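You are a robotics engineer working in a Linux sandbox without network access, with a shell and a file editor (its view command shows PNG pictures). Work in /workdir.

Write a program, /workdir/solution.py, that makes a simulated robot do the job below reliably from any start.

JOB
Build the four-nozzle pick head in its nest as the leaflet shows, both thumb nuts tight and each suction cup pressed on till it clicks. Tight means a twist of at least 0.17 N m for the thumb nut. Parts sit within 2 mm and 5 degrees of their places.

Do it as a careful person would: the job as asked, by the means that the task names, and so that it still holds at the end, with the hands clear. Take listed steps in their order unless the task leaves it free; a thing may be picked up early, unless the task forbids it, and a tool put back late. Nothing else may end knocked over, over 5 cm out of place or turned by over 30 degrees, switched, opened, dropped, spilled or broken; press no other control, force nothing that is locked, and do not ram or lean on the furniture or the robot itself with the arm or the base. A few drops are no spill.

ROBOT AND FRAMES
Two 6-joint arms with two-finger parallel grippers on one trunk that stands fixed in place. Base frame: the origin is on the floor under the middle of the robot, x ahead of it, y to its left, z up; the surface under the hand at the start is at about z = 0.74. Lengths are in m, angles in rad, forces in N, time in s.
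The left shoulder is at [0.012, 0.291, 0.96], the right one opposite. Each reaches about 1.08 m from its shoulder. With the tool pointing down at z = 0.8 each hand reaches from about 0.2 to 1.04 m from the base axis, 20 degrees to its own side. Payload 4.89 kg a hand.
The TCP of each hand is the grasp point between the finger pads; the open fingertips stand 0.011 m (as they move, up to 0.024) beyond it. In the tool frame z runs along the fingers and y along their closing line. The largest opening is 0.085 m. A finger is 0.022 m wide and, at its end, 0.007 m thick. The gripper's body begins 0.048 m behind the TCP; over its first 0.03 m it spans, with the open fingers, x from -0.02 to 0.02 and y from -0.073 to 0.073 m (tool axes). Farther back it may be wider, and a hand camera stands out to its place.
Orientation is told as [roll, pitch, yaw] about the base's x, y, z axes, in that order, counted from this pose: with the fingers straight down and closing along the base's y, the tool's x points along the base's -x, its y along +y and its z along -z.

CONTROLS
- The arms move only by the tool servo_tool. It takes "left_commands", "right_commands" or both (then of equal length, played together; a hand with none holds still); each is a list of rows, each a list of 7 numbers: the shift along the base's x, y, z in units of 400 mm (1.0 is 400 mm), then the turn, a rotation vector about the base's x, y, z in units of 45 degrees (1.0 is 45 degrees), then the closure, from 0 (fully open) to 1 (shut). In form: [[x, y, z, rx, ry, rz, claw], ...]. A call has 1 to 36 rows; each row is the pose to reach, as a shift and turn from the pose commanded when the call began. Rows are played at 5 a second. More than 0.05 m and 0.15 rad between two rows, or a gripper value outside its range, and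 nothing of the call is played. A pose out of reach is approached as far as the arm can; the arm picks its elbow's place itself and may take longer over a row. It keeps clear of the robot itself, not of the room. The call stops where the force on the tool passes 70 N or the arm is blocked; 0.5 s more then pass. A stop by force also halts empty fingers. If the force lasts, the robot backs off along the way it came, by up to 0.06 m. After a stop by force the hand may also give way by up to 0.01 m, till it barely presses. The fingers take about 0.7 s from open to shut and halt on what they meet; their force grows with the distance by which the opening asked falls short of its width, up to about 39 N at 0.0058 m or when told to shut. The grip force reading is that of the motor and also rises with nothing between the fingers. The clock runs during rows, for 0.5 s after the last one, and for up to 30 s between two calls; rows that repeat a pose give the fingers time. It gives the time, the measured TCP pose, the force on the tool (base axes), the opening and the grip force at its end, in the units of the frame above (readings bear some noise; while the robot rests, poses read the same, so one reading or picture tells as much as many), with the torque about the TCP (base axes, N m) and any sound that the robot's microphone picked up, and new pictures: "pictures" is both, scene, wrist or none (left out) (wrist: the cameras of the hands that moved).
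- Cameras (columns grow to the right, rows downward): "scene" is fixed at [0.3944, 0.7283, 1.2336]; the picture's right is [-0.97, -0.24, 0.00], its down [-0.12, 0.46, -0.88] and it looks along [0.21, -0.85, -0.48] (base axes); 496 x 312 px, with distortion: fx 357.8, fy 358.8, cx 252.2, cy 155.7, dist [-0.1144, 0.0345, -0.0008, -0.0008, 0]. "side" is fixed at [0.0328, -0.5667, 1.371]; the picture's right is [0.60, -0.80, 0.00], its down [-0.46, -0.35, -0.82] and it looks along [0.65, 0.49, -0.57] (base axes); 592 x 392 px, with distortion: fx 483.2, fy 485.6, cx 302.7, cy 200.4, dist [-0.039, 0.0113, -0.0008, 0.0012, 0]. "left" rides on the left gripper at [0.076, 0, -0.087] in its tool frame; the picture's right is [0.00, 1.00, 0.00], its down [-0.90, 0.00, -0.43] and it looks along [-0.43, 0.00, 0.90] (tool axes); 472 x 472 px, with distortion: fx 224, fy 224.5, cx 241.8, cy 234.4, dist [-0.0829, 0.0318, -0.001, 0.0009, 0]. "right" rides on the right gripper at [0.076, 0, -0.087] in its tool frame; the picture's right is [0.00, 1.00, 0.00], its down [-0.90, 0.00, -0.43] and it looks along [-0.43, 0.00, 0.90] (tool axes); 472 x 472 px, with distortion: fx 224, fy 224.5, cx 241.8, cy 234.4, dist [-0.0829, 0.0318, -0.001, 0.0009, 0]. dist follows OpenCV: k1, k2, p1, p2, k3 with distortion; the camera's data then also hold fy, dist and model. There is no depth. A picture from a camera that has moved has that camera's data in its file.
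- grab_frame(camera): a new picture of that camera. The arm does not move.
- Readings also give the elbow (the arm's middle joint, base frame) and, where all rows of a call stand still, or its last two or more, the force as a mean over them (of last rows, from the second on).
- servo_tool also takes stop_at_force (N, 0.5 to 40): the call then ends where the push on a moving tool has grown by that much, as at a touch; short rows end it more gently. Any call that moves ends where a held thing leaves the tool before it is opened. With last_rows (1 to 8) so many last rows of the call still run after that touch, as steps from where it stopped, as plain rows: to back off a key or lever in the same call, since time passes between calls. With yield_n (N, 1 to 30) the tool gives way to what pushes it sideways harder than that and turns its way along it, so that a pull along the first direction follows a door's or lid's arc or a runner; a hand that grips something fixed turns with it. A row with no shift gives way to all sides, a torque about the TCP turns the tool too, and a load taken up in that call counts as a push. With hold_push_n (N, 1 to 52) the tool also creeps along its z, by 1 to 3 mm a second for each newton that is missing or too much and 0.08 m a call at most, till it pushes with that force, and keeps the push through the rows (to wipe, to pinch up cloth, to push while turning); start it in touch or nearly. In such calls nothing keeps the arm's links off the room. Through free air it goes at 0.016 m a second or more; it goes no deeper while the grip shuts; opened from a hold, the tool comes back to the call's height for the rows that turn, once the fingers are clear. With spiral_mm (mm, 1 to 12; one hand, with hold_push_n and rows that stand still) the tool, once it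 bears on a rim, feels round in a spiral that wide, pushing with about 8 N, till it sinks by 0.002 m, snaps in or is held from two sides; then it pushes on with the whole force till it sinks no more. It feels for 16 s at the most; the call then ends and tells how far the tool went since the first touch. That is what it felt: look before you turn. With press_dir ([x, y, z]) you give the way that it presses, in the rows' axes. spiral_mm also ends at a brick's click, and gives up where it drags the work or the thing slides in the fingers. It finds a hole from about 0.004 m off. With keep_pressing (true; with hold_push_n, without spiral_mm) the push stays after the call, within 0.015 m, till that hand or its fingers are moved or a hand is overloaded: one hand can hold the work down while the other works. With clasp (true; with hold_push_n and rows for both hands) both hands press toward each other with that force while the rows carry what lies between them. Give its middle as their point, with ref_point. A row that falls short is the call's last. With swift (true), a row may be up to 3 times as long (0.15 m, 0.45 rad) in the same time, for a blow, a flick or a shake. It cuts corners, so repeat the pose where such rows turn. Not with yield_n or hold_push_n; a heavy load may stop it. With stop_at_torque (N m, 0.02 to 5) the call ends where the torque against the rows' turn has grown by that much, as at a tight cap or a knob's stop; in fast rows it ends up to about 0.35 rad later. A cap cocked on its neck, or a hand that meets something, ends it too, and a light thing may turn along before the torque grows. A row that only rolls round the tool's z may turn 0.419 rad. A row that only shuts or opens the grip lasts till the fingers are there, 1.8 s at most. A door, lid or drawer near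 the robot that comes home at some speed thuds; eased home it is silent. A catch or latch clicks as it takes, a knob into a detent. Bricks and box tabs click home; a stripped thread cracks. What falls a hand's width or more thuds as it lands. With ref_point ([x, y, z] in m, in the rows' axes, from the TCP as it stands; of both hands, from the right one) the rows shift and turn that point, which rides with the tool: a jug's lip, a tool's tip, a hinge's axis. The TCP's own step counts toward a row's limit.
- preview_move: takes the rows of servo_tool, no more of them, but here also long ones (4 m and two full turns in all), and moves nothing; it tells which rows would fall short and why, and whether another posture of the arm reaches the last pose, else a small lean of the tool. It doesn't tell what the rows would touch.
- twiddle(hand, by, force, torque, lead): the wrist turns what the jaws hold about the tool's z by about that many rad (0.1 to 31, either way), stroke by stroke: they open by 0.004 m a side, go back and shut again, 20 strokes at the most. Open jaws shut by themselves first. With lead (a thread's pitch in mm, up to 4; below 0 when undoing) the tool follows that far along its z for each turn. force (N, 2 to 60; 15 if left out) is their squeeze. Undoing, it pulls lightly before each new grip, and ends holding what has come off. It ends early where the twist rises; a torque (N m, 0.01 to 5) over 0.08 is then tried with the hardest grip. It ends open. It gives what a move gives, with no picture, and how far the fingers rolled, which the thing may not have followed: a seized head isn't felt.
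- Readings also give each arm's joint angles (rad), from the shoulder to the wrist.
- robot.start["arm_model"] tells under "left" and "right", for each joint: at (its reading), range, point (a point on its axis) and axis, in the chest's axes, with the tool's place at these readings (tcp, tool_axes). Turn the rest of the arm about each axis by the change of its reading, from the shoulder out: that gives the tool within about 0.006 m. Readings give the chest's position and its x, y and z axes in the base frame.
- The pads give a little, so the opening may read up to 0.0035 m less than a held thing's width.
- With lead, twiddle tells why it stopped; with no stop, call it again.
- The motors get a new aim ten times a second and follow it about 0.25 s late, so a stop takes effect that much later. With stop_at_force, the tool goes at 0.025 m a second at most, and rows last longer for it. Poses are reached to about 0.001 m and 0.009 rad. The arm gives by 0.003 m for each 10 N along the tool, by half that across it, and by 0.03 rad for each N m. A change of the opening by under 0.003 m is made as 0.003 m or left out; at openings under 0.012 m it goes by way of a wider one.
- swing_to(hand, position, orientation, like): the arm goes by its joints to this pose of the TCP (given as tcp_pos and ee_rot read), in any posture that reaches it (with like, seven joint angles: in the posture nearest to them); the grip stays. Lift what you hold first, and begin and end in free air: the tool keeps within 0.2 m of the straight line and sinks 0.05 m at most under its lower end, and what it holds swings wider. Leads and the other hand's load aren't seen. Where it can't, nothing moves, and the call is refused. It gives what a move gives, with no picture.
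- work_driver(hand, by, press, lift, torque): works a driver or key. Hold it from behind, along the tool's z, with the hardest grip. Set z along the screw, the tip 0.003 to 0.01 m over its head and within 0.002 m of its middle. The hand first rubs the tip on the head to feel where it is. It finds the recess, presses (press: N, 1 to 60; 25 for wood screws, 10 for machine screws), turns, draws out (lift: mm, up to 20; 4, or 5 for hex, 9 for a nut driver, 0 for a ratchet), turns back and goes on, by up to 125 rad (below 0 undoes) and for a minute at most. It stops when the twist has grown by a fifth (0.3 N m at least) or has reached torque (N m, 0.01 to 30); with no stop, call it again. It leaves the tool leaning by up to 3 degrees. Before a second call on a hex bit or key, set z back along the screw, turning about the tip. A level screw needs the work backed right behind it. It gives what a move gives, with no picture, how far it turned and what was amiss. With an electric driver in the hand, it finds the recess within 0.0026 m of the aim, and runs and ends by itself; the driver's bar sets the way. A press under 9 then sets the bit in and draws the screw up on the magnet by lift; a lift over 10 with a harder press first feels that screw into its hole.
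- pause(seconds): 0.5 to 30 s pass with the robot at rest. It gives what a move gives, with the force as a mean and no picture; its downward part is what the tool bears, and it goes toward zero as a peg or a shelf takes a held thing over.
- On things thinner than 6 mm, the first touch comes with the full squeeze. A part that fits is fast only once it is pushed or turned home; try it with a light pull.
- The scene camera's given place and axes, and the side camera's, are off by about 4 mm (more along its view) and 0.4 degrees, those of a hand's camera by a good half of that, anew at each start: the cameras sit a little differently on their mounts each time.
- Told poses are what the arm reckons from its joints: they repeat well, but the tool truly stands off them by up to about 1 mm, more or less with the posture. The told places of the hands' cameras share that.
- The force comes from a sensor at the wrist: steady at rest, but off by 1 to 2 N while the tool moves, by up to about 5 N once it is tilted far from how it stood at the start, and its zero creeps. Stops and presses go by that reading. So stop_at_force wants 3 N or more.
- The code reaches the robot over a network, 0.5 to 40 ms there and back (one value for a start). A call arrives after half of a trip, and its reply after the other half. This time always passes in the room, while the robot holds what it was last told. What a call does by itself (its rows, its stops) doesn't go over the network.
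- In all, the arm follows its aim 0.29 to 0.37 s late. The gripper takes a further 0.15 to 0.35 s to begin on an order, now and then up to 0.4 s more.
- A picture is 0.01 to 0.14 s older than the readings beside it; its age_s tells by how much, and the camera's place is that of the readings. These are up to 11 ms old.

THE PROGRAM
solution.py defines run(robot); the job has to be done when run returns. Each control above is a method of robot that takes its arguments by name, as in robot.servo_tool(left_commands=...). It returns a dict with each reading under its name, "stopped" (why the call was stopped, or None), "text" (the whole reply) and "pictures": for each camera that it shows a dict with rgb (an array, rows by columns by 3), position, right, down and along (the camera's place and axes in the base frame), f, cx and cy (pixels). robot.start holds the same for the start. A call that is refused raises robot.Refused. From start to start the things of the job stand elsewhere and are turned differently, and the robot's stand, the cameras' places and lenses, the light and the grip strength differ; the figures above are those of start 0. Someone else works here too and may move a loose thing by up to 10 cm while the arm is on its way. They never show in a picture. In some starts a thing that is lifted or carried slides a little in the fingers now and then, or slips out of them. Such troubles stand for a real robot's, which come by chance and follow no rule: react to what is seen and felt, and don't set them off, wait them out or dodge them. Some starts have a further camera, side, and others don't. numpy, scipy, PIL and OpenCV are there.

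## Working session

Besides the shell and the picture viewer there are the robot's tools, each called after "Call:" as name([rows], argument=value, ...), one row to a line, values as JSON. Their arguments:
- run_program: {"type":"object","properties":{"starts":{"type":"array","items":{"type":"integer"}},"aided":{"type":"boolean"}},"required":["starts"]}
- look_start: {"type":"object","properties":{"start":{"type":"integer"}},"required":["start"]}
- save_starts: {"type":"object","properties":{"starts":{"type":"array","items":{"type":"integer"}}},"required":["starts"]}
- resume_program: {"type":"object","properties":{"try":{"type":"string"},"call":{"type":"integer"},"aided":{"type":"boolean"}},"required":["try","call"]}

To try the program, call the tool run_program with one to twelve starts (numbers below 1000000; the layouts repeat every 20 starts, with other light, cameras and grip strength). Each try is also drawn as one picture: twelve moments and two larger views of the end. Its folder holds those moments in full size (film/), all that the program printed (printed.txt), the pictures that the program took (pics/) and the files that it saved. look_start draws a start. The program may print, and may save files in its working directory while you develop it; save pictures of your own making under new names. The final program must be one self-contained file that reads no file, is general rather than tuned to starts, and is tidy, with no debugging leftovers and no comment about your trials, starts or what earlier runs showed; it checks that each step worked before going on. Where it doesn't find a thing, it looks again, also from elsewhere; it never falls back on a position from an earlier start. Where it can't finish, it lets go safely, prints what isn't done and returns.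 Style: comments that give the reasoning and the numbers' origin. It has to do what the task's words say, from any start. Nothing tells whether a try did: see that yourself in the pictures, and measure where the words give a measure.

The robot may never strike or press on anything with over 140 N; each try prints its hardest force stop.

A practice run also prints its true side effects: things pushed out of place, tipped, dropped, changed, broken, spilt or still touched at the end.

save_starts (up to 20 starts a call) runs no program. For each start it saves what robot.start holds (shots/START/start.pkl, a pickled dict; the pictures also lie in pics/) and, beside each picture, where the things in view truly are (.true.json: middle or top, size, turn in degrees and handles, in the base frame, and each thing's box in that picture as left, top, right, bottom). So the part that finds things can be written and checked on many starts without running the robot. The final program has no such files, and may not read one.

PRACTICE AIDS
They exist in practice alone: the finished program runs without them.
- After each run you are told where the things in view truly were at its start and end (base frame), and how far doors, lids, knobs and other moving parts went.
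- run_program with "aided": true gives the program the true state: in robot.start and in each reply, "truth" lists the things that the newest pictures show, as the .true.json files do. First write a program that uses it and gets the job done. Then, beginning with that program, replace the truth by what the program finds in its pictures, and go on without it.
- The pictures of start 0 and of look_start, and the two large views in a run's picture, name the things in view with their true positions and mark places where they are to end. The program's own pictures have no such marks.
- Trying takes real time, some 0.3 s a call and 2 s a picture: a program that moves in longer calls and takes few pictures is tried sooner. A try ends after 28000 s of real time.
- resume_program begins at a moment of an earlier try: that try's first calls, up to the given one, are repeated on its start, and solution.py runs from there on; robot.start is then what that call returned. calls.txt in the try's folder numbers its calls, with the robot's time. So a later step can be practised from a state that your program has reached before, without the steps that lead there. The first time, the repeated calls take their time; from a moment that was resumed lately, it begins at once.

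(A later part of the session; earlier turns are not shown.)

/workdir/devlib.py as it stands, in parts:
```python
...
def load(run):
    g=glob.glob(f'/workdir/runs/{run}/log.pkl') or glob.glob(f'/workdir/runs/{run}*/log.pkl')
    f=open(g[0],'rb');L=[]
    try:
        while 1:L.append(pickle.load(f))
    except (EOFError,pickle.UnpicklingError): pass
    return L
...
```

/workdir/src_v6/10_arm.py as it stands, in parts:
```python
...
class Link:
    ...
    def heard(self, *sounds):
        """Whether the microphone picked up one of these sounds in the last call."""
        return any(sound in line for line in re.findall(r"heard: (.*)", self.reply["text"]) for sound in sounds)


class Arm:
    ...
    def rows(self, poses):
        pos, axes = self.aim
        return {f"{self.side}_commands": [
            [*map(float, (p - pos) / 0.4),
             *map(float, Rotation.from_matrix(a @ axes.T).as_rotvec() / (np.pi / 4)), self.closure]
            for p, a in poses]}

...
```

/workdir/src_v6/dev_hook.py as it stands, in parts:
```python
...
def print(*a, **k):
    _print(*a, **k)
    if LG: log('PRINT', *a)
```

Call:
run_program(starts=[3007,2016,3022,3029,3034,3038,2023,1126])

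```text
start 3007: the program ran to its end; ended at 465 s after 271 calls; force stops 0; side effects: none; picture: runs/024_start3007/film.png
truly, at the start (base frame, m): manifold block middle [0.69, 0.052, 0.777], turned -114.0 degrees; guide bush middle [0.474, 0.166, 0.761], turned 10.0 degrees; nozzle shaft middle [0.635, 0.308, 0.777], turned -93.0 degrees; guide bush middle [0.669, 0.364, 0.753], turned 22.0 degrees; nozzle shaft middle [0.633, 0.266, 0.777], turned -93.0 degrees; guide bush middle [0.582, 0.399, 0.753], turned -99.0 degrees; nozzle shaft middle [0.631, 0.224, 0.777], turned -93.0 degrees; guide bush middle [0.49, -0.023, 0.753], turned 174.0 degrees; nozzle shaft middle [0.628, 0.182, 0.777], turned -93.0 degrees; spacer sleeve middle [0.761, -0.091, 0.757], turned -20.0 degrees; spacer sleeve middle [0.413, -0.106, 0.757], turned -80.0 degrees; keeper bar middle [0.394, 0.155, 0.744], turned 16.0 degrees; suction cup middle [0.698, -0.11, 0.751], turned 115.0 degrees; suction cup middle [0.494, -0.277, 0.751], turned 89.0 degrees; suction cup middle [0.784, -0.165, 0.751], turned 32.0 degrees; suction cup middle [0.419, -0.196, 0.751], turned -8.0 degrees
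truly, at the end (base frame, m): manifold block middle [0.605, 0.04, 0.787], turned -90.0 degrees; guide bush middle [0.605, 0.053, 0.773], turned 10.0 degrees; nozzle shaft middle [0.605, 0.053, 0.797], turned -93.0 degrees; guide bush middle [0.605, 0.028, 0.773], turned 22.0 degrees; nozzle shaft middle [0.606, 0.079, 0.797], turned -94.0 degrees; guide bush middle [0.606, 0.001, 0.773], turned -99.0 degrees; nozzle shaft middle [0.605, 0.027, 0.797], turned -105.0 degrees; guide bush middle [0.605, 0.08, 0.773], turned 174.0 degrees; nozzle shaft middle [0.606, 0.001, 0.797], turned -100.0 degrees; spacer sleeve middle [0.761, -0.091, 0.757], turned -20.0 degrees; spacer sleeve middle [0.413, -0.106, 0.757], turned -80.0 degrees; keeper bar middle [0.394, 0.155, 0.744], turned 16.0 degrees; suction cup middle [0.698, -0.11, 0.751], turned 115.0 degrees; suction cup middle [0.494, -0.277, 0.751], turned 89.0 degrees; suction cup middle [0.784, -0.165, 0.751], turned 32.0 degrees; suction cup middle [0.419, -0.196, 0.751], turned -8.0 degrees
the left hand was stopped: stopped in row 8 (left hand): the held thing left the tool; the commanded pose is now the measured one; trying again
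the shaft did not go home; trying again
the shaft is not plain to see in its place; trying again
sabotage; trying again
the shaft did not go home; trying again
the shaft is not plain to see in its place; trying again
The pick head is built.

start 2016: the program ran to its end; ended at 1164 s after 413 calls; force stops 0; side effects: none; picture: runs/024_start2016/film.png
truly, at the start (base frame, m): manifold block middle [0.849, -0.074, 0.777], turned -86.0 degrees; guide bush middle [0.811, 0.249, 0.753], turned 137.0 degrees; nozzle shaft middle [0.781, 0.185, 0.777], turned -90.0 degrees; guide bush middle [0.746, -0.002, 0.763], turned -169.0 degrees; nozzle shaft middle [0.781, 0.143, 0.777], turned -90.0 degrees; guide bush middle [0.689, 0.174, 0.753], turned 12.0 degrees; nozzle shaft middle [0.781, 0.101, 0.777], turned -90.0 degrees; guide bush middle [0.823, 0.209, 0.753], turned 77.0 degrees; nozzle shaft middle [0.781, 0.059, 0.777], turned -90.0 degrees; spacer sleeve middle [0.854, -0.405, 0.757], turned -133.0 degrees; spacer sleeve middle [0.84, -0.496, 0.757], turned -5.0 degrees; keeper bar middle [0.599, -0.094, 0.744], turned 169.0 degrees; suction cup middle [0.625, -0.181, 0.751], turned -77.0 degrees; suction cup middle [0.581, -0.339, 0.751], turned 10.0 degrees; suction cup middle [0.916, -0.428, 0.751], turned -147.0 degrees; suction cup middle [0.829, -0.455, 0.751], turned 30.0 degrees
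truly, at the end (base frame, m): manifold block middle [0.755, -0.11, 0.787], turned -90.0 degrees; guide bush middle [0.755, -0.149, 0.773], turned 137.0 degrees; nozzle shaft middle [0.755, -0.097, 0.797], turned -90.0 degrees; guide bush middle [0.755, -0.071, 0.773], turned -168.0 degrees; nozzle shaft middle [0.755, -0.071, 0.797], turned -91.0 degrees; guide bush middle [0.755, -0.097, 0.773], turned -78.0 degrees; nozzle shaft middle [0.755, -0.123, 0.797], turned -90.0 degrees; guide bush middle [0.755, -0.123, 0.773], turned 108.0 degrees; nozzle shaft middle [0.755, -0.149, 0.797], turned -91.0 degrees; spacer sleeve middle [0.756, -0.034, 0.791], turned -133.0 degrees; spacer sleeve middle [0.755, -0.186, 0.791], turned -5.0 degrees; keeper bar middle [0.755, -0.11, 0.812], turned 90.0 degrees; suction cup middle [0.755, -0.071, 0.831], turned -76.0 degrees; suction cup middle [0.755, -0.097, 0.831], turned 11.0 degrees; suction cup middle [0.755, -0.123, 0.831], turned -146.0 degrees; suction cup middle [0.755, -0.149, 0.831], turned 30.0 degrees
the shaft did not go home; trying again
the shaft did not go home; trying again
the shaft is not plain to see in its place; trying again
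the shaft is not where it was; trying again
the shaft is not plain to see in its place; trying again
there was no room to take the nut; trying again
the nut is not where it was; trying again
The pick head is built.

start 3022: the program ran to its end; ended at 468 s after 273 calls; force stops 0; side effects: none; picture: runs/024_start3022/film.png
truly, at the start (base frame, m): manifold block middle [0.774, 0.022, 0.777], turned 110.0 degrees; guide bush middle [0.747, 0.311, 0.753], turned 179.0 degrees; nozzle shaft middle [0.642, 0.329, 0.777], turned -88.0 degrees; guide bush middle [0.483, 0.119, 0.753], turned -76.0 degrees; nozzle shaft middle [0.643, 0.288, 0.777], turned -88.0 degrees; guide bush middle [0.519, 0.272, 0.753], turned 117.0 degrees; nozzle shaft middle [0.644, 0.246, 0.777], turned -88.0 degrees; guide bush middle [0.658, 0.384, 0.753], turned 73.0 degrees; nozzle shaft middle [0.646, 0.204, 0.777], turned -88.0 degrees; spacer sleeve middle [0.492, -0.342, 0.757], turned 65.0 degrees; spacer sleeve middle [0.819, -0.189, 0.757], turned 39.0 degrees; keeper bar middle [0.499, -0.068, 0.744], turned 165.0 degrees; suction cup middle [0.78, -0.31, 0.751], turned -20.0 degrees; suction cup middle [0.576, -0.005, 0.751], turned 133.0 degrees; suction cup middle [0.605, 0.048, 0.748], turned 88.0 degrees; suction cup middle [0.535, 0.04, 0.751], turned -174.0 degrees
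truly, at the end (base frame, m): manifold block middle [0.655, 0.04, 0.787], turned 90.0 degrees; guide bush middle [0.655, 0.027, 0.773], turned 179.0 degrees; nozzle shaft middle [0.655, 0.026, 0.797], turned -89.0 degrees; guide bush middle [0.655, 0.078, 0.773], turned -77.0 degrees; nozzle shaft middle [0.655, 0.001, 0.797], turned 56.0 degrees; guide bush middle [0.655, 0.053, 0.773], turned 117.0 degrees; nozzle shaft middle [0.655, 0.053, 0.797], turned -88.0 degrees; guide bush middle [0.655, 0.001, 0.773], turned 73.0 degrees; nozzle shaft middle [0.655, 0.078, 0.797], turned -88.0 degrees; spacer sleeve middle [0.492, -0.342, 0.757], turned 65.0 degrees; spacer sleeve middle [0.819, -0.189, 0.757], turned 39.0 degrees; keeper bar middle [0.499, -0.068, 0.744], turned 165.0 degrees; suction cup middle [0.78, -0.31, 0.751], turned -20.0 degrees; suction cup middle [0.576, -0.005, 0.751], turned 133.0 degrees; suction cup middle [0.605, 0.048, 0.748], turned 88.0 degrees; suction cup middle [0.535, 0.04, 0.751], turned -174.0 degrees
sabotage; trying again
the shaft is not plain to see in its place; trying again
the shaft is not where it was; trying again
the shaft did not go home; trying again
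the shaft is not plain to see in its place; trying again
the shaft is not where it was; trying again
The pick head is built.

start 3029: the program ran to its end; ended at 357 s after 210 calls; force stops 0; side effects: none; picture: runs/024_start3029/film.png
truly, at the start (base frame, m): manifold block middle [0.758, 0.034, 0.777], turned -89.0 degrees; guide bush middle [0.501, 0.052, 0.753], turned 84.0 degrees; nozzle shaft middle [0.716, 0.333, 0.777], turned -93.0 degrees; guide bush middle [0.514, 0.314, 0.753], turned 60.0 degrees; nozzle shaft middle [0.713, 0.291, 0.777], turned -93.0 degrees; guide bush middle [0.745, 0.258, 0.753], turned 127.0 degrees; nozzle shaft middle [0.711, 0.249, 0.777], turned -93.0 degrees; guide bush middle [0.564, 0.416, 0.753], turned -12.0 degrees; nozzle shaft middle [0.709, 0.207, 0.777], turned -93.0 degrees; spacer sleeve middle [0.69, -0.232, 0.757], turned -9.0 degrees; spacer sleeve middle [0.693, -0.047, 0.757], turned -22.0 degrees; keeper bar middle [0.44, 0.129, 0.744], turned 97.0 degrees; suction cup middle [0.768, -0.332, 0.751], turned -50.0 degrees; suction cup middle [0.667, 0.144, 0.751], turned 173.0 degrees; suction cup middle [0.479, -0.128, 0.751], turned -86.0 degrees; suction cup middle [0.516, 0.089, 0.751], turned -117.0 degrees
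truly, at the end (base frame, m): manifold block middle [0.605, 0.04, 0.787], turned -90.0 degrees; guide bush middle [0.605, 0.079, 0.773], turned 83.0 degrees; nozzle shaft middle [0.605, 0.027, 0.797], turned -93.0 degrees; guide bush middle [0.605, 0.027, 0.773], turned 60.0 degrees; nozzle shaft middle [0.605, 0.054, 0.797], turned -115.0 degrees; guide bush middle [0.605, 0.054, 0.773], turned 37.0 degrees; nozzle shaft middle [0.606, 0.001, 0.797], turned -92.0 degrees; guide bush middle [0.605, 0.001, 0.773], turned -13.0 degrees; nozzle shaft middle [0.605, 0.079, 0.797], turned -93.0 degrees; spacer sleeve middle [0.69, -0.232, 0.757], turned -9.0 degrees; spacer sleeve middle [0.693, -0.047, 0.757], turned -22.0 degrees; keeper bar middle [0.44, 0.129, 0.744], turned 97.0 degrees; suction cup middle [0.768, -0.332, 0.751], turned -50.0 degrees; suction cup middle [0.667, 0.144, 0.751], turned 173.0 degrees; suction cup middle [0.522, -0.192, 0.751], turned -104.0 degrees; suction cup middle [0.516, 0.089, 0.751], turned -117.0 degrees
the shaft did not go home; trying again
the shaft is not plain to see in its place; trying again
the shaft did not go home; trying again
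sabotage; trying again
the shaft is not where it was; trying again
The pick head is built.

start 3034: the program ran to its end; ended at 426 s after 247 calls; force stops 0; side effects: none; picture: runs/024_start3034/film.png
truly, at the start (base frame, m): manifold block middle [0.786, -0.044, 0.777], turned -89.0 degrees; guide bush middle [0.725, 0.108, 0.753], turned -167.0 degrees; nozzle shaft middle [0.687, 0.309, 0.777], turned -79.0 degrees; guide bush middle [0.715, 0.364, 0.753], turned 124.0 degrees; nozzle shaft middle [0.695, 0.268, 0.777], turned -79.0 degrees; guide bush middle [0.578, 0.117, 0.753], turned -159.0 degrees; nozzle shaft middle [0.703, 0.227, 0.777], turned -79.0 degrees; guide bush middle [0.651, -0.035, 0.758], turned -89.0 degrees; nozzle shaft middle [0.711, 0.186, 0.777], turned -79.0 degrees; spacer sleeve middle [0.536, -0.086, 0.757], turned -167.0 degrees; spacer sleeve middle [0.728, -0.011, 0.757], turned 46.0 degrees; keeper bar middle [0.414, 0.082, 0.744], turned -116.0 degrees; suction cup middle [0.661, 0.045, 0.761], turned 56.0 degrees; suction cup middle [0.548, -0.123, 0.751], turned 152.0 degrees; suction cup middle [0.758, -0.262, 0.751], turned 93.0 degrees; suction cup middle [0.521, 0.075, 0.751], turned 156.0 degrees
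truly, at the end (base frame, m): manifold block middle [0.655, -0.01, 0.787], turned -90.0 degrees; guide bush middle [0.655, 0.029, 0.773], turned -167.0 degrees; nozzle shaft middle [0.655, -0.023, 0.797], turned -79.0 degrees; guide bush middle [0.655, -0.049, 0.773], turned 124.0 degrees; nozzle shaft middle [0.655, 0.004, 0.797], turned -78.0 degrees; guide bush middle [0.655, 0.003, 0.773], turned -159.0 degrees; nozzle shaft middle [0.655, -0.049, 0.797], turned -119.0 degrees; guide bush middle [0.655, -0.023, 0.773], turned -123.0 degrees; nozzle shaft middle [0.655, 0.029, 0.797], turned -79.0 degrees; spacer sleeve middle [0.536, -0.086, 0.757], turned -167.0 degrees; spacer sleeve middle [0.728, -0.011, 0.757], turned 46.0 degrees; keeper bar middle [0.414, 0.082, 0.744], turned -116.0 degrees; suction cup middle [0.549, -0.003, 0.751], turned 55.0 degrees; suction cup middle [0.548, -0.123, 0.751], turned 152.0 degrees; suction cup middle [0.758, -0.262, 0.751], turned 93.0 degrees; suction cup middle [0.521, 0.075, 0.751], turned 156.0 degrees
sabotage; trying again
the shaft did not go home; trying again
the shaft is not plain to see in its place; trying again
The pick head is built.

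start 3038: the program ran to its end; ended at 718 s after 406 calls; force stops 0; side effects: none; picture: runs/024_start3038/film.png
truly, at the start (base frame, m): manifold block middle [0.764, -0.016, 0.777], turned 87.0 degrees; guide bush middle [0.621, 0.117, 0.753], turned 53.0 degrees; nozzle shaft middle [0.729, 0.289, 0.777], turned -60.0 degrees; guide bush middle [0.531, 0.271, 0.753], turned 158.0 degrees; nozzle shaft middle [0.75, 0.252, 0.777], turned -60.0 degrees; guide bush middle [0.579, -0.032, 0.753], turned -94.0 degrees; nozzle shaft middle [0.771, 0.216, 0.777], turned -60.0 degrees; guide bush middle [0.561, 0.324, 0.753], turned 172.0 degrees; nozzle shaft middle [0.791, 0.18, 0.777], turned -60.0 degrees; spacer sleeve middle [0.76, -0.273, 0.757], turned -83.0 degrees; spacer sleeve middle [0.557, -0.287, 0.767], turned -73.0 degrees; keeper bar middle [0.416, -0.052, 0.744], turned 83.0 degrees; suction cup middle [0.816, -0.064, 0.751], turned -21.0 degrees; suction cup middle [0.518, 0.007, 0.751], turned -133.0 degrees; suction cup middle [0.645, -0.088, 0.761], turned -128.0 degrees; suction cup middle [0.753, -0.172, 0.751], turned -93.0 degrees
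truly, at the end (base frame, m): manifold block middle [0.655, -0.01, 0.787], turned 90.0 degrees; guide bush middle [0.655, 0.029, 0.773], turned 54.0 degrees; nozzle shaft middle [0.655, 0.029, 0.797], turned -61.0 degrees; guide bush middle [0.655, -0.023, 0.773], turned 167.0 degrees; nozzle shaft middle [0.655, -0.049, 0.797], turned 67.0 degrees; guide bush middle [0.655, 0.003, 0.773], turned -93.0 degrees; nozzle shaft middle [0.655, -0.023, 0.797], turned -65.0 degrees; guide bush middle [0.655, -0.049, 0.773], turned 172.0 degrees; nozzle shaft middle [0.655, 0.003, 0.797], turned -60.0 degrees; spacer sleeve middle [0.76, -0.273, 0.757], turned -83.0 degrees; spacer sleeve middle [0.557, -0.287, 0.767], turned -73.0 degrees; keeper bar middle [0.416, -0.052, 0.744], turned 83.0 degrees; suction cup middle [0.816, -0.064, 0.751], turned -21.0 degrees; suction cup middle [0.518, 0.007, 0.751], turned -133.0 degrees; suction cup middle [0.521, -0.096, 0.751], turned -129.0 degrees; suction cup middle [0.753, -0.172, 0.751], turned -93.0 degrees
the left hand was stopped: stopped in row 5 (left hand): the held thing left the tool; the commanded pose is now the measured one; trying again
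the shaft did not go home; trying again
the shaft is not plain to see in its place; trying again
the shaft did not go home; trying again
the shaft did not go home; trying again
sabotage; trying again
the shaft is not where it was; trying again
the fingers met something at the shaft; trying again
the fingers met something at the shaft; trying again
the fingers met something at the shaft; trying again
the left hand was stopped: stopped in row 8 (left hand): the held thing left the tool; the commanded pose is now the measured one; trying again
the shaft is not plain to see in its place; trying again
The pick head is built.

start 2023: the program ran to its end; ended at 1085 s after 474 calls; force stops 0; side effects: none; picture: runs/024_start2023/film.png
truly, at the start (base frame, m): manifold block middle [0.74, 0.018, 0.777], turned -82.0 degrees; guide bush middle [0.549, 0.372, 0.753], turned -23.0 degrees; nozzle shaft middle [0.521, 0.206, 0.777], turned -95.0 degrees; guide bush middle [0.684, 0.111, 0.753], turned -71.0 degrees; nozzle shaft middle [0.518, 0.164, 0.777], turned -95.0 degrees; guide bush middle [0.464, 0.038, 0.748], turned 167.0 degrees; nozzle shaft middle [0.515, 0.122, 0.777], turned -95.0 degrees; guide bush middle [0.679, 0.365, 0.753], turned 149.0 degrees; nozzle shaft middle [0.511, 0.08, 0.777], turned -95.0 degrees; spacer sleeve middle [0.654, 0.058, 0.747], turned 93.0 degrees; spacer sleeve middle [0.567, -0.191, 0.767], turned 148.0 degrees; keeper bar middle [0.418, -0.197, 0.744], turned 78.0 degrees; suction cup middle [0.407, -0.246, 0.759], turned -92.0 degrees; suction cup middle [0.391, -0.338, 0.751], turned -147.0 degrees; suction cup middle [0.657, -0.379, 0.751], turned -165.0 degrees; suction cup middle [0.575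, -0.12, 0.761], turned 24.0 degrees
truly, at the end (base frame, m): manifold block middle [0.498, -0.045, 0.756], turned -97.0 degrees; guide bush middle [0.51, -0.06, 0.757], turned -106.0 degrees; nozzle shaft middle [0.483, -0.082, 0.754], turned -96.0 degrees; guide bush middle [0.516, -0.008, 0.757], turned -98.0 degrees; nozzle shaft middle [0.489, -0.031, 0.754], turned -96.0 degrees; guide bush middle [0.507, -0.085, 0.757], turned 74.0 degrees; nozzle shaft middle [0.486, -0.057, 0.754], turned -96.0 degrees; guide bush middle [0.513, -0.034, 0.757], turned 75.0 degrees; nozzle shaft middle [0.492, -0.005, 0.754], turned -96.0 degrees; spacer sleeve middle [0.485, -0.12, 0.756], turned -98.0 degrees; spacer sleeve middle [0.503, 0.031, 0.755], turned 76.0 degrees; keeper bar middle [0.473, -0.042, 0.754], turned 83.0 degrees; suction cup middle [0.511, -0.173, 0.748], turned -161.0 degrees; suction cup middle [0.391, -0.338, 0.751], turned -147.0 degrees; suction cup middle [0.657, -0.379, 0.751], turned -165.0 degrees; suction cup middle [0.575, -0.12, 0.761], turned 24.0 degrees
the bush is not where it was; trying again
the shaft did not go home; trying again
the shaft did not go home; trying again
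the shaft did not go home; trying again
the fingers missed the sleeve; trying again
the nut fell off its stud; trying again
the right hand was stopped: stopped in row 8 (right hand): the held thing left the tool; the commanded pose is now the measured one; trying again
the nut met something on the bench; trying again
the nut is not plain to see in its place; trying again
the nut slipped out of the fingers; trying again
the nut slipped out of the fingers; trying again
the nut is not where it was; trying again
the fingers missed the nut; trying again
the right hand was stopped: stopped in row 15 (right hand): the held thing left the tool; the commanded pose is now the measured one; trying again
Not fitted: nut, black cup, black cup, blue cup, blue cup

start 1126: the program ran to its end; ended at 1432 s after 608 calls; force stops 0; side effects: none; picture: runs/024_start1126/film.png
truly, at the start (base frame, m): manifold block middle [0.73, 0.006, 0.777], turned -89.0 degrees; guide bush middle [0.57, 0.098, 0.748], turned -87.0 degrees; nozzle shaft middle [0.661, 0.247, 0.777], turned -87.0 degrees; guide bush middle [0.523, 0.045, 0.753], turned -90.0 degrees; nozzle shaft middle [0.664, 0.205, 0.777], turned -87.0 degrees; guide bush middle [0.5, -0.075, 0.753], turned -24.0 degrees; nozzle shaft middle [0.666, 0.163, 0.777], turned -87.0 degrees; guide bush middle [0.741, 0.208, 0.753], turned -165.0 degrees; nozzle shaft middle [0.668, 0.121, 0.777], turned -87.0 degrees; spacer sleeve middle [0.596, -0.285, 0.767], turned -49.0 degrees; spacer sleeve middle [0.662, -0.218, 0.757], turned -127.0 degrees; keeper bar middle [0.523, 0.185, 0.744], turned 98.0 degrees; suction cup middle [0.451, -0.118, 0.751], turned -96.0 degrees; suction cup middle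 [0.529, 0.007, 0.751], turned -96.0 degrees; suction cup middle [0.492, -0.116, 0.751], turned -128.0 degrees; suction cup middle [0.432, -0.169, 0.751], turned -47.0 degrees
truly, at the end (base frame, m): manifold block middle [0.605, -0.06, 0.787], turned -90.0 degrees; guide bush middle [0.605, -0.073, 0.773], turned -98.0 degrees; nozzle shaft middle [0.605, -0.099, 0.797], turned -87.0 degrees; guide bush middle [0.605, -0.021, 0.773], turned -90.0 degrees; nozzle shaft middle [0.606, -0.073, 0.797], turned -87.0 degrees; guide bush middle [0.605, -0.047, 0.773], turned -24.0 degrees; nozzle shaft middle [0.605, -0.047, 0.797], turned -87.0 degrees; guide bush middle [0.605, -0.099, 0.773], turned -103.0 degrees; nozzle shaft middle [0.605, -0.021, 0.797], turned -78.0 degrees; spacer sleeve middle [0.605, 0.016, 0.791], turned -49.0 degrees; spacer sleeve middle [0.605, -0.136, 0.791], turned -88.0 degrees; keeper bar middle [0.605, -0.061, 0.812], turned 90.0 degrees; suction cup middle [0.605, -0.073, 0.831], turned -81.0 degrees; suction cup middle [0.606, -0.099, 0.831], turned -13.0 degrees; suction cup middle [0.605, -0.021, 0.831], turned -129.0 degrees; suction cup middle [0.605, -0.047, 0.831], turned -47.0 degrees
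sabotage; trying again
sabotage; trying again
the left hand was stopped: stopped in row 9 (left hand): the held thing left the tool; the commanded pose is now the measured one; trying again
sabotage; trying again
sabotage; trying again
sabotage; trying again
there was no room to take the nut; trying again
the nut is not where it was; trying again
there was no room to take the nut; trying again
sabotage; trying again
sabotage; trying again
The pick head is built.
```

```bash
cd /workdir && sed -n '/STEP 12/,$p' runs/024_start2023/dev.txt | cut -c1-330
```

```text
#319 32s ==== STEP 12 nut 319
#319 32s SLIDE nut -5.43 2.21
#322 32s hover nut right [0.113 0.062 0] 0.869
#324 32s grip nut [-0.504 -0.032 -0.265] 24.3
#326 32s tap [-0.047 -0.527 8.524] [-0.4 -0.5 2.2] stopped in row 1 (right hand): touch
#327 32s tap [-0.047 -0.527 9.624] [0 -0.6 1.2] stopped in row 4 (right hand): touch
#328 32s tap [1.053 1.073 8.624] [-1.1 -0.3 -0.1] stopped in row 4 (right hand): touch
#329 32s twiddle [605.3 65.92 850.8] 0.0376 fingers rolled: 19.373 / strokes: 7
#331 32s twiddle [605.4 65.22 846.1] 0.0376 fingers rolled: 15.708 / strokes: 6
#333 33s twiddle [604.9 65.42 848.2] 0.0376 fingers rolled: 3.962 / strokes: 4 / stopped: the twist at the wrist rose to the torque asked for
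#334 33s ==== STEP 13 nut 334
#334 33s SLIDE nut -2.61 5.26
#337 33s hover nut right [0.081 0.214 0] 0.894
#339 33s grip nut [-0.178 -0.261 0.527] 24.8
#341 33s tap [-0.271 -0.248 11.82] [-0.5 -0.2 0.5] stopped in row 1 (right hand): touch
#342 33s tap [0.429 0.152 11.62] [-0.7 -0.1 0.8] stopped in row 4 (right hand): touch
#343 33s tap [0.829 0.252 11.53] [-1.3 -1 0.6] stopped in row 4 (right hand): touch
#344 33s tap [-0.571 -0.548 11.53] [-0.2 0 1] stopped in row 4 (right hand): touch
#345 33s tap [0.429 1.052 11.82] [0.4 0 -0.2] stopped in row 4 (right hand): touch
#346 33s tap [-0.571 -0.148 11.72] [0.1 0.4 1] stopped in row 4 (right hand): touch
#347 33s tap [-0.571 0.752 11.62] [0.2 -0.3 1.5] stopped in row 4 (right hand): touch
#348 33s tap [-0.071 -0.848 11.82] [0.3 0.4 0.3] stopped in row 4 (right hand): touch
#349 33s tap [0.729 -0.548 11.62] [-0.2 -0.6 1.2] stopped in row 4 (right hand): touch
#350 33s tap [-0.071 0.052 11.43] [0.1 0 1.2] stopped in row 4 (right hand): touch
#351 33s tap [1.629 0.752 12.43] [-1 -1.7 0] stopped in row 4 (right hand): touch
#352 33s tap [0.629 2.252 12.22] [0.3 -0.4 1.2] stopped in row 4 (right hand): touch
#353 33s tap [-1.571 0.952 11.62] [1.9 -1.1 -0.3] stopped in row 4 (right hand): touch
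#354 33s twiddle [604.7 -86.58 858.2] 0 fingers rolled: 13.282 / strokes: 6 / stopped: the grip shut on nothing
#356 33s twiddle [604.7 -86.58 858.2] 0 fingers rolled: 0.0 / strokes: 0 / stopped: the jaws are shut, and hold nothing
#356 33s PRINT the nut fell off its stud; trying again
#363 33s seated nut [0.84 0.4 0.19]
#363 33s ASIDE nut [0.605 -0.086 0.82] [0 0 1] -> [0.46 -0.02 0.74] [0 0 1]
#366 34s hover nut right [-0.215 0.425 0] 0.883
#368 34s grip nut [0.144 -0.109 0.063] 24.8
#369 34s PRINT the right hand was stopped: stopped in row 8 (right hand): the held thing left the tool; the commanded pose is now the measured one; trying again
#371 34s tap [1.053 -0.046 14] [3 -0.1 1.5] stopped in row 1 (right hand): touch
#371 34s PRINT the nut met something on the bench; trying again
#373 34s tap [-0.947 0.654 11.3] [1.1 4.1 -0.4] stopped in row 1 (right hand): touch
#376 34s placed nut [0.483 -0.168 0.74] 0.314
#376 34s PRINT the nut is not plain to see in its place; trying again
#388 53s inspect nut [0.484 -0.169 0.761] [-0.999 -0.041 -0.019] 0.877
#388 53s ASIDE nut [0.484 -0.169 0.761] [-0.999 -0.041 -0.019] -> [0.475 -0.155 0.74] [-0 -0 1]
#391 53s hover nut right [-0.056 0.075 0] 0.6
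#393 53s grip nut [-0.428 -0.264 0.034] 24.8
#396 53s tap [-0.071 0.372 21.98] [-6.3 -3.6 27.9] stopped in row 1 (right hand): touch
#396 53s PRINT the nut slipped out of the fingers; trying again
#409 142s inspect nut [0.487 -0.154 0.753] [-0.998 -0.031 0.057] 0.735
#409 142s ASIDE nut [0.487 -0.154 0.753] [-0.998 -0.031 0.057] -> [0.445 -0.125 0.74] [0 -0 1]
#412 143s hover nut right [-0.077 -0.038 0] 0.564
#414 143s grip nut [-0.485 0.054 0.15] 24.8
#415 143s PRINT the nut slipped out of the fingers; trying again
#428 212s inspect nut [0.459 -0.131 0.76] [-0.958 0.055 0.281] 0.629
#428 212s ASIDE nut [0.459 -0.131 0.76] [-0.958 0.055 0.281] -> [0.445 -0.11 0.74] [-0 0 1]
#431 213s hover nut right [-0.047 -0.084 0] 0.182
#431 213s PRINT the nut is not where it was; trying again
#439 213s ASIDE nut [0.459 -0.131 0.76] [-0.959 0.028 0.281] -> [0.445 -0.11 0.74] [-0 -0 1]
#442 213s hover nut right [0.133 0.469 0] 0.147
#444 214s grip nut [-2.055 0.212 4.463] 0
#445 214s PRINT the fingers missed the nut; trying again
#457 302s inspect nut [0.497 -0.082 0.754] [-0.979 0.043 0.199] 0.519
#461 303s inspect nut [0.501 -0.03 0.755] [-0.969 0.061 0.241] 0.489
#466 304s inspect nut [0.463 -0.131 0.754] [-0.996 0.046 0.079] 0.652
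#466 304s ASIDE nut [0.463 -0.131 0.754] [-0.996 0.046 0.079] -> [0.445 -0.11 0.74] [0 -0 1]
#469 304s hover nut right [-0.052 0.058 0] 0.334
#471 304s grip nut [0.126 -0.365 -0.301] 24.3
#472 304s PRINT the right hand was stopped: stopped in row 15 (right hand): the held thing left the tool; the commanded pose is now the measured one; trying again
#474 305s PRINT Not fitted: nut, black cup, black cup, blue cup, blue cup
#474 305s cpu 305
```

```bash
cd /workdir && sed -n '/STEP 12/,/STEP 14/p' runs/023_start1109/dev.txt | cut -c1-330; echo ------; sed -n '/STEP 12/,/STEP 14/p' runs/024_start2016/dev.txt | cut -c1-330; echo -----; grep -h "fell off" -B6 -A3 runs/0[12]*/dev.txt | cut -c1-300 | head -80
```

```text
#283 33s ==== STEP 12 nut 283
#286 33s hover nut left [-0.308 0.124 0] 0.919
#288 33s grip nut [-0.466 -0.006 -0.11] 24.8
#289 33s PRINT the left hand was stopped: stopped in row 8 (left hand): the held thing left the tool; the commanded pose is now the measured one; trying again
#297 33s seated nut [0 0 0]
#309 35s hover nut right [0.104 0.448 0] 0.89
#311 35s grip nut [0.142 -0.116 0.307] 24.8
#314 35s SABOTAGE nut 11 16 [0.623 0.077 0.87]
#315 35s PRINT sabotage; trying again
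#328 37s inspect nut [0.508 0.067 0.74] [0 0 1] 0.656
#333 38s hover nut left [-0.036 0.134 0] 0.391
#335 38s grip nut [-0.163 -0.047 -0.01] 24.8
#337 38s tap [-0.553 0.155 1.2] [-0.8 0.1 -1.1] None
#338 38s twiddle [604.9 115.7 845.9] 0.0376 fingers rolled: 17.104 / strokes: 6
#340 38s twiddle [604.3 115.5 851.8] 0.0228 fingers rolled: 15.708 / strokes: 6
#342 38s twiddle [604.5 118.7 854.3] 0 fingers rolled: 9.425 / strokes: 4 / stopped: the grip shut on nothing
#344 38s twiddle [604.4 118.6 854.3] 0 fingers rolled: 0.0 / strokes: 0 / stopped: the jaws are shut, and hold nothing
#344 38s PRINT the nut fell off its stud; trying again
#351 38s seated nut [0.19 0.21 0.17]
#363 74s inspect nut [0.606 0.116 0.83] [0 0 -1] 0.738
#363 74s ASIDE nut [0.606 0.116 0.83] [0 0 -1] -> [0.487 0.021 0.752] [0.5 -0.866 -0]
#366 74s hover nut left [-0.061 0.016 0] 0.465
#368 74s grip nut [0.164 0.289 -0.246] 24.8
#371 75s tap [0.393 -0.481 0.504] [-1.9 1.6 -0.3] stopped in row 1 (left hand): touch
#374 75s placed nut [0.485 0.02 0.752] 0.727
#378 75s inspect nut [0.714 0.077 0.753] [0.979 -0.133 0.153] 0.778
#378 76s ASIDE nut [0.714 0.077 0.753] [0.979 -0.133 0.153] -> [0.453 0.181 0.752] [0.991 -0.135 0]
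#381 76s hover nut left [-0.009 0.002 0] 0.546
#383 76s grip nut [0.292 0.066 -0.488] 24.8
#385 76s tap [0.493 0.254 1.923] [-0.3 0.8 0.2] stopped in row 1 (left hand): touch
#388 76s placed nut [0.451 0.182 0.752] 0.944
#392 77s inspect nut [0.485 0.02 0.753] [0.499 -0.867 0.01] 0.917
#392 77s ASIDE nut [0.485 0.02 0.753] [0.499 -0.867 0.01] -> [0.49 0.015 0.74] [0 0 1]
#396 78s hover nut left [0.092 -0.005 0] 0.48
#398 78s grip nut [-0.087 0.251 0.006] 24.5
#401 78s tap [0.759 0.122 0.036] [-1.2 2.3 0.4] stopped in row 1 (left hand): touch
#404 78s placed nut [0.491 0.014 0.74] 0.777
#407 78s hover nut left [0.412 0.366 0] 0.906
#409 78s grip nut [-0.287 0.359 -0.21] 24.8
#411 78s tap [0.147 0.25 6.2] [-1 1 -1.6] stopped in row 1 (left hand): touch
#412 78s twiddle [604.4 115.6 848] 0.0376 fingers rolled: 20.001 / strokes: 7
#414 78s twiddle [605.3 116.2 846.7] 0.0376 fingers rolled: 15.882 / strokes: 6
#416 78s twiddle [605.1 116.4 849] 0.0376 fingers rolled: 2.321 / strokes: 4 / stopped: the twist at the wrist rose to the torque asked for
#417 78s ==== STEP 13 nut 417
#421 79s inspect nut [0.452 0.182 0.753] [0.984 -0.12 0.135] 0.899
#421 79s ASIDE nut [0.452 0.182 0.753] [0.984 -0.12 0.135] -> [0.445 0.18 0.74] [-0 0 1]
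#424 79s hover nut left [0.036 -0 0] 0.776
#426 79s grip nut [0.258 0.059 0.166] 24.5
#428 79s tap [0.486 0.216 1.642] [-0.6 1.3 -0.6] stopped in row 1 (left hand): touch
#431 79s placed nut [0.446 0.181 0.74] 0.764
#434 80s hover nut left [0.702 -0.45 0] 0.944
#436 80s grip nut [-0.27 0.476 0.09] 24.5
#438 80s tap [-0.312 -0.267 6.4] [-0.8 1.5 0] stopped in row 1 (left hand): touch
#439 80s twiddle [605 -35.99 848.3] 0.0376 fingers rolled: 17.279 / strokes: 7
#441 80s twiddle [605.2 -35.79 846.2] 0.0376 fingers rolled: 15.708 / strokes: 6
#443 80s twiddle [605.6 -35.79 849.1] 0.0376 fingers rolled: 4.957 / strokes: 4 / stopped: the twist at the wrist rose to the torque asked for
#444 80s ==== STEP 14 black cup 444
------
#320 162s ==== STEP 12 nut 320
#323 162s hover nut right [0.004 0.237 0] 0.873
#325 162s grip nut [-0.038 0.139 0.538] 24.8
#327 163s tap [-0.332 0.285 6.2] [-0.2 0.2 1.1] stopped in row 1 (right hand): touch
#328 163s twiddle [755 -33.51 848.2] 0.0381 fingers rolled: 19.548 / strokes: 7
#330 163s twiddle [754.9 -33.91 847] 0.0381 fingers rolled: 15.708 / strokes: 6
#332 163s twiddle [755.3 -34.01 849.3] 0.0381 fingers rolled: 5.079 / strokes: 4 / stopped: the twist at the wrist rose to the torque asked for
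#333 163s ==== STEP 13 nut 333
#333 163s ASIDE nut [0.613 -0.112 0.746] [-0.162 -0.729 0.665] -> [0.58 -0.075 0.74] [0 -0 1]
#333 163s SLIDE nut -2.85 5.88
#336 163s hover nut right [0.013 0.001 0] 0.0484
#336 163s PRINT the nut is not where it was; trying again
#345 164s SLIDE nut -5.37 4
#348 164s hover nut right [0.077 0.445 0] 0.899
#350 165s grip nut [-0.195 0.097 -0.082] 24.8
#352 165s tap [-0.293 0.835 10.53] [0 0.7 1.3] stopped in row 1 (right hand): touch
#353 165s tap [0.407 0.235 10.73] [0.8 0.8 0] stopped in row 3 (right hand): touch
#354 165s tap [0.507 0.035 10.23] [-0.7 1.2 0.4] stopped in row 4 (right hand): touch
#355 165s tap [-0.393 0.035 10.33] [1.4 1 0.4] stopped in row 4 (right hand): touch
#356 165s tap [0.307 0.835 10.13] [1.2 1 1] stopped in row 4 (right hand): touch
#357 165s tap [-0.993 -0.565 10.23] [1.2 1.1 1.2] stopped in row 4 (right hand): touch
#358 165s tap [-0.193 0.235 9.729] [0.1 0.7 1.5] stopped in row 4 (right hand): touch
#359 165s twiddle [754.2 -186.2 851.1] 0.0375 fingers rolled: 19.722 / strokes: 7
#361 165s twiddle [755.1 -186.3 847.1] 0.0375 fingers rolled: 15.708 / strokes: 6
#363 165s twiddle [755.3 -185.9 848.4] 0.0381 fingers rolled: 2.443 / strokes: 3 / stopped: it turns too hard, or the strokes slip, at about 0.21 N m
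#365 165s twiddle [755.1 -185.7 847.1] 0.0381 fingers rolled: 10.123 / strokes: 8
#367 165s twiddle [754.7 -185.7 848.5] 0.0381 fingers rolled: 3.735 / strokes: 4 / stopped: the twist at the wrist rose to the torque asked for
#368 165s ==== STEP 14 black cup 368
-----
#335 38s grip nut [-0.163 -0.047 -0.01] 24.8
#337 38s tap [-0.553 0.155 1.2] [-0.8 0.1 -1.1] None
#338 38s twiddle [604.9 115.7 845.9] 0.0376 fingers rolled: 17.104 / strokes: 6
#340 38s twiddle [604.3 115.5 851.8] 0.0228 fingers rolled: 15.708 / strokes: 6
#342 38s twiddle [604.5 118.7 854.3] 0 fingers rolled: 9.425 / strokes: 4 / stopped: the grip shut on nothing
#344 38s twiddle [604.4 118.6 854.3] 0 fingers rolled: 0.0 / strokes: 0 / stopped: the jaws are shut, and hold nothing
#344 38s PRINT the nut fell off its stud; trying again
#351 38s seated nut [0.19 0.21 0.17]
#363 74s inspect nut [0.606 0.116 0.83] [0 0 -1] 0.738
#363 74s ASIDE nut [0.606 0.116 0.83] [0 0 -1] -> [0.487 0.021 0.752] [0.5 -0.866 -0]
--
#350 33s tap [-0.071 0.052 11.43] [0.1 0 1.2] stopped in row 4 (right hand): touch
#351 33s tap [1.629 0.752 12.43] [-1 -1.7 0] stopped in row 4 (right hand): touch
#352 33s tap [0.629 2.252 12.22] [0.3 -0.4 1.2] stopped in row 4 (right hand): touch
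#353 33s tap [-1.571 0.952 11.62] [1.9 -1.1 -0.3] stopped in row 4 (right hand): touch
#354 33s twiddle [604.7 -86.58 858.2] 0 fingers rolled: 13.282 / strokes: 6 / stopped: the grip shut on nothing
#356 33s twiddle [604.7 -86.58 858.2] 0 fingers rolled: 0.0 / strokes: 0 / stopped: the jaws are shut, and hold nothing
#356 33s PRINT the nut fell off its stud; trying again
#363 33s seated nut [0.84 0.4 0.19]
#363 33s ASIDE nut [0.605 -0.086 0.82] [0 0 1] -> [0.46 -0.02 0.74] [0 0 1]
#366 34s hover nut right [-0.215 0.425 0] 0.883
```

```bash
cd /workdir && grep -h twiddle runs/0[12]*/dev.txt | sed 's/.*strokes: [0-9]*//' | sort | uniq -c | sort -rn; grep -h " press " runs/0[12]*/dev.txt | awk '{print $(NF-1),$NF}' | sort | uniq -c; grep -h " press " runs/0[12]*/dev.txt | grep -v True | head; cat > t47.py <<'E'
from devlib import *
import re,collections
C=collections.Counter(); ex={}
for d in sorted(glob.glob('runs/02[034]_*')):
    for n,kw,o in load(d[5:]):
        for h in re.findall(r'heard: (.*)',o.get('text','')):
            k=(n,tuple(sorted(x for x in kw if 'commands' not in x)),re.sub(r'[\d.]+','#',h)[:70]); C[k]+=1; ex[k]=d
for k,v in C.most_common(): print(v,k,ex[k])
E
python3 t47.py
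```

```text
    126 
     61  / stopped: the twist at the wrist rose to the torque asked for
      2  / stopped: the jaws are shut, and hold nothing
      2  / stopped: the grip shut on nothing
      1  / stopped: it turns too hard, or the strokes slip, at about 0.21 N m
     94 False None
     99 True None
#311 22s press [0.523 0.392 0.2] [-3.2 -2.1 17.9] False None
#326 22s press [0.055 0.398 0.1] [-4.1 -2.8 18.2] False None
#341 23s press [0.483 0.664 -0.1] [-1.4 -0.5 17.5] False None
#356 23s press [0.516 -0.133 0.3] [-1 -1.1 17.9] False None
#398 26s press [0.051 0.728 -0] [-1.5 -0.2 17] False None
#413 27s press [0.159 0.626 0.1] [-4.6 -2.1 17.4] False None
#428 27s press [0.427 -0.667 0.3] [-2.4 -4.4 17.3] False None
#474 30s press [0.801 0.591 0.2] [-3.9 -1.7 18.3] False None
#307 21s press [0.515 0.617 0.1] [0.1 -1.4 17.2] False None
#322 21s press [-0.192 0.514 -0.1] [-3.7 -2.7 18.4] False None
52 ('servo_tool', ('hold_push_n', 'press_dir'), 'snap') runs/024_start2016
1 ('servo_tool', (), 'thud') runs/024_start1126
```

```bash
cd /workdir && grep -B14 "rose to the torque" runs/02[034]*/dev.txt | grep twiddle | awk '{split($1,a,"/"); r=a[2]; for(i=1;i<=NF;i++) if($i=="rolled:") t[r]=t[r]" "$(i+1); if($0~/rose/) t[r]=t[r]" |"} END{for(r in t) print r,t[r]}' | sort; sed -n '/STEP 8/,$p' runs/024_start3038/dev.txt | cut -c1-200
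```

```text
020_start107  17.104 15.708 5.271 | 17.279 15.708 4.835 |
020_start1102  16.232 15.708 6.754 | 19.548 15.708 4.154 |
020_start1107  17.104 15.708 4.869 | 20.001 16.057 1.885 |
020_start1115  19.373 15.708 2.217 | 16.406 15.708 5.288 |
020_start2001  20.001 15.882 9.18 | 19.548 15.708 4.468 |
020_start2008  20.001 15.882 3.159 | 19.548 15.708 3.543 |
020_start2010  19.373 15.708 3.875 | 16.581 15.708 9.425 0.279 |
020_start2013  19.373 15.708 4.032 | 19.548 15.708 2.409 |
020_start2016  19.548 15.708 5.585 | 19.722 15.708 9.46 |
023_start1104  16.232 15.708 5.288 | 19.548 15.708 2.217 |
023_start1109  20.001 15.882 2.321 | 17.279 15.708 4.957 |
023_start2010  19.373 15.708 4.259 | 19.722 15.708 3.176 |
023_start2013  19.373 15.708 2.234 | 19.548 15.708 3.595 |
024_start1126  19.373 15.708 2.217 | 19.722 15.708 2.217 |
024_start2016  19.548 15.708 5.079 | 19.722 15.708 2.443 10.123 3.735 |
024_start2023  19.373 15.708 3.962 |
#271 70s ==== STEP 8 shaft 271
#275 71s inspect shaft [0.413 0.193 0.747] [-1 -0.025 0] 0.608
#275 71s ASIDE shaft [0.413 0.193 0.747] [-1 -0.025 0] -> [0.4 0.19 0.74] [-0 -0 1]
#280 72s hover shaft right [0.002 0.017 0] 0
#280 72s PRINT the shaft is not where it was; trying again
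#294 74s inspect shaft [0.331 0.193 0.748] [-0.999 0.033 0.037] 0.622
#294 74s ASIDE shaft [0.331 0.193 0.748] [-0.999 0.033 0.037] -> [0.4 0.19 0.74] [0 -0 1]
#299 74s hover shaft right [0.061 -0.093 0] 0.569
#300 74s PRINT the fingers met something at the shaft; trying again
#310 75s ASIDE shaft [0.332 0.191 0.748] [-0.999 0.027 0.037] -> [0.4 0.19 0.74] [0 -0 1]
#315 75s hover shaft right [-0.169 1.166 0] 0.55
#316 75s PRINT the fingers met something at the shaft; trying again
#330 78s inspect shaft [0.332 0.192 0.747] [-0.999 0.039 0] 0.564
#330 78s ASIDE shaft [0.332 0.192 0.747] [-0.999 0.039 0] -> [0.4 0.19 0.74] [0 -0 1]
#335 78s hover shaft right [0.063 0.527 0] 0.45
#336 78s PRINT the fingers met something at the shaft; trying again
#350 81s inspect shaft [0.331 0.192 0.753] [-0.99 0.014 -0.14] 0.525
#350 81s ASIDE shaft [0.331 0.192 0.753] [-0.99 0.014 -0.14] -> [0.429 0.206 0.748] [-0.866 -0.5 0]
#353 81s hover shaft left [-0.033 0.614 0] 0.531
#355 81s grip shaft [-0.116 -0.045 0.198] 7.4
#356 81s PRINT the left hand was stopped: stopped in row 8 (left hand): the held thing left the tool; the commanded pose is now the measured one; trying again
#369 84s inspect shaft [0.369 0.166 0.747] [-0.998 -0.062 -0] 0.571
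#369 84s ASIDE shaft [0.369 0.166 0.747] [-0.998 -0.062 -0] -> [0.4 0.16 0.74] [-0 -0 1]
#374 84s hover shaft right [0.107 0.033 0] 0.367
#376 84s grip shaft [0.11 0.164 0.496] 8.2
#379 84s tap [-0.536 -0.025 -0.087] [1.1 2.5 1.7] stopped in row 1 (right hand): touch
#382 84s placed shaft [0.393 0.15 0.74] 0.356
#382 84s PRINT the shaft is not plain to see in its place; trying again
#395 85s hover shaft left [-0.037 -0.148 0] 0.677
#397 85s grip shaft [-0.063 -0.115 0.133] 8.2
#399 85s tap [0.415 -0.197 -0.1] [-0.2 0.1 1.9] stopped in row 1 (left hand): touch
#402 85s follow [-0.064 0.158 0]
#404 86s seated shaft [0.65 0.58 0.49 0.47 0.37 0.31 0.22 0.16 0.12 0.1]
#406 86s PRINT The pick head is built.
#406 86s cpu 86
```

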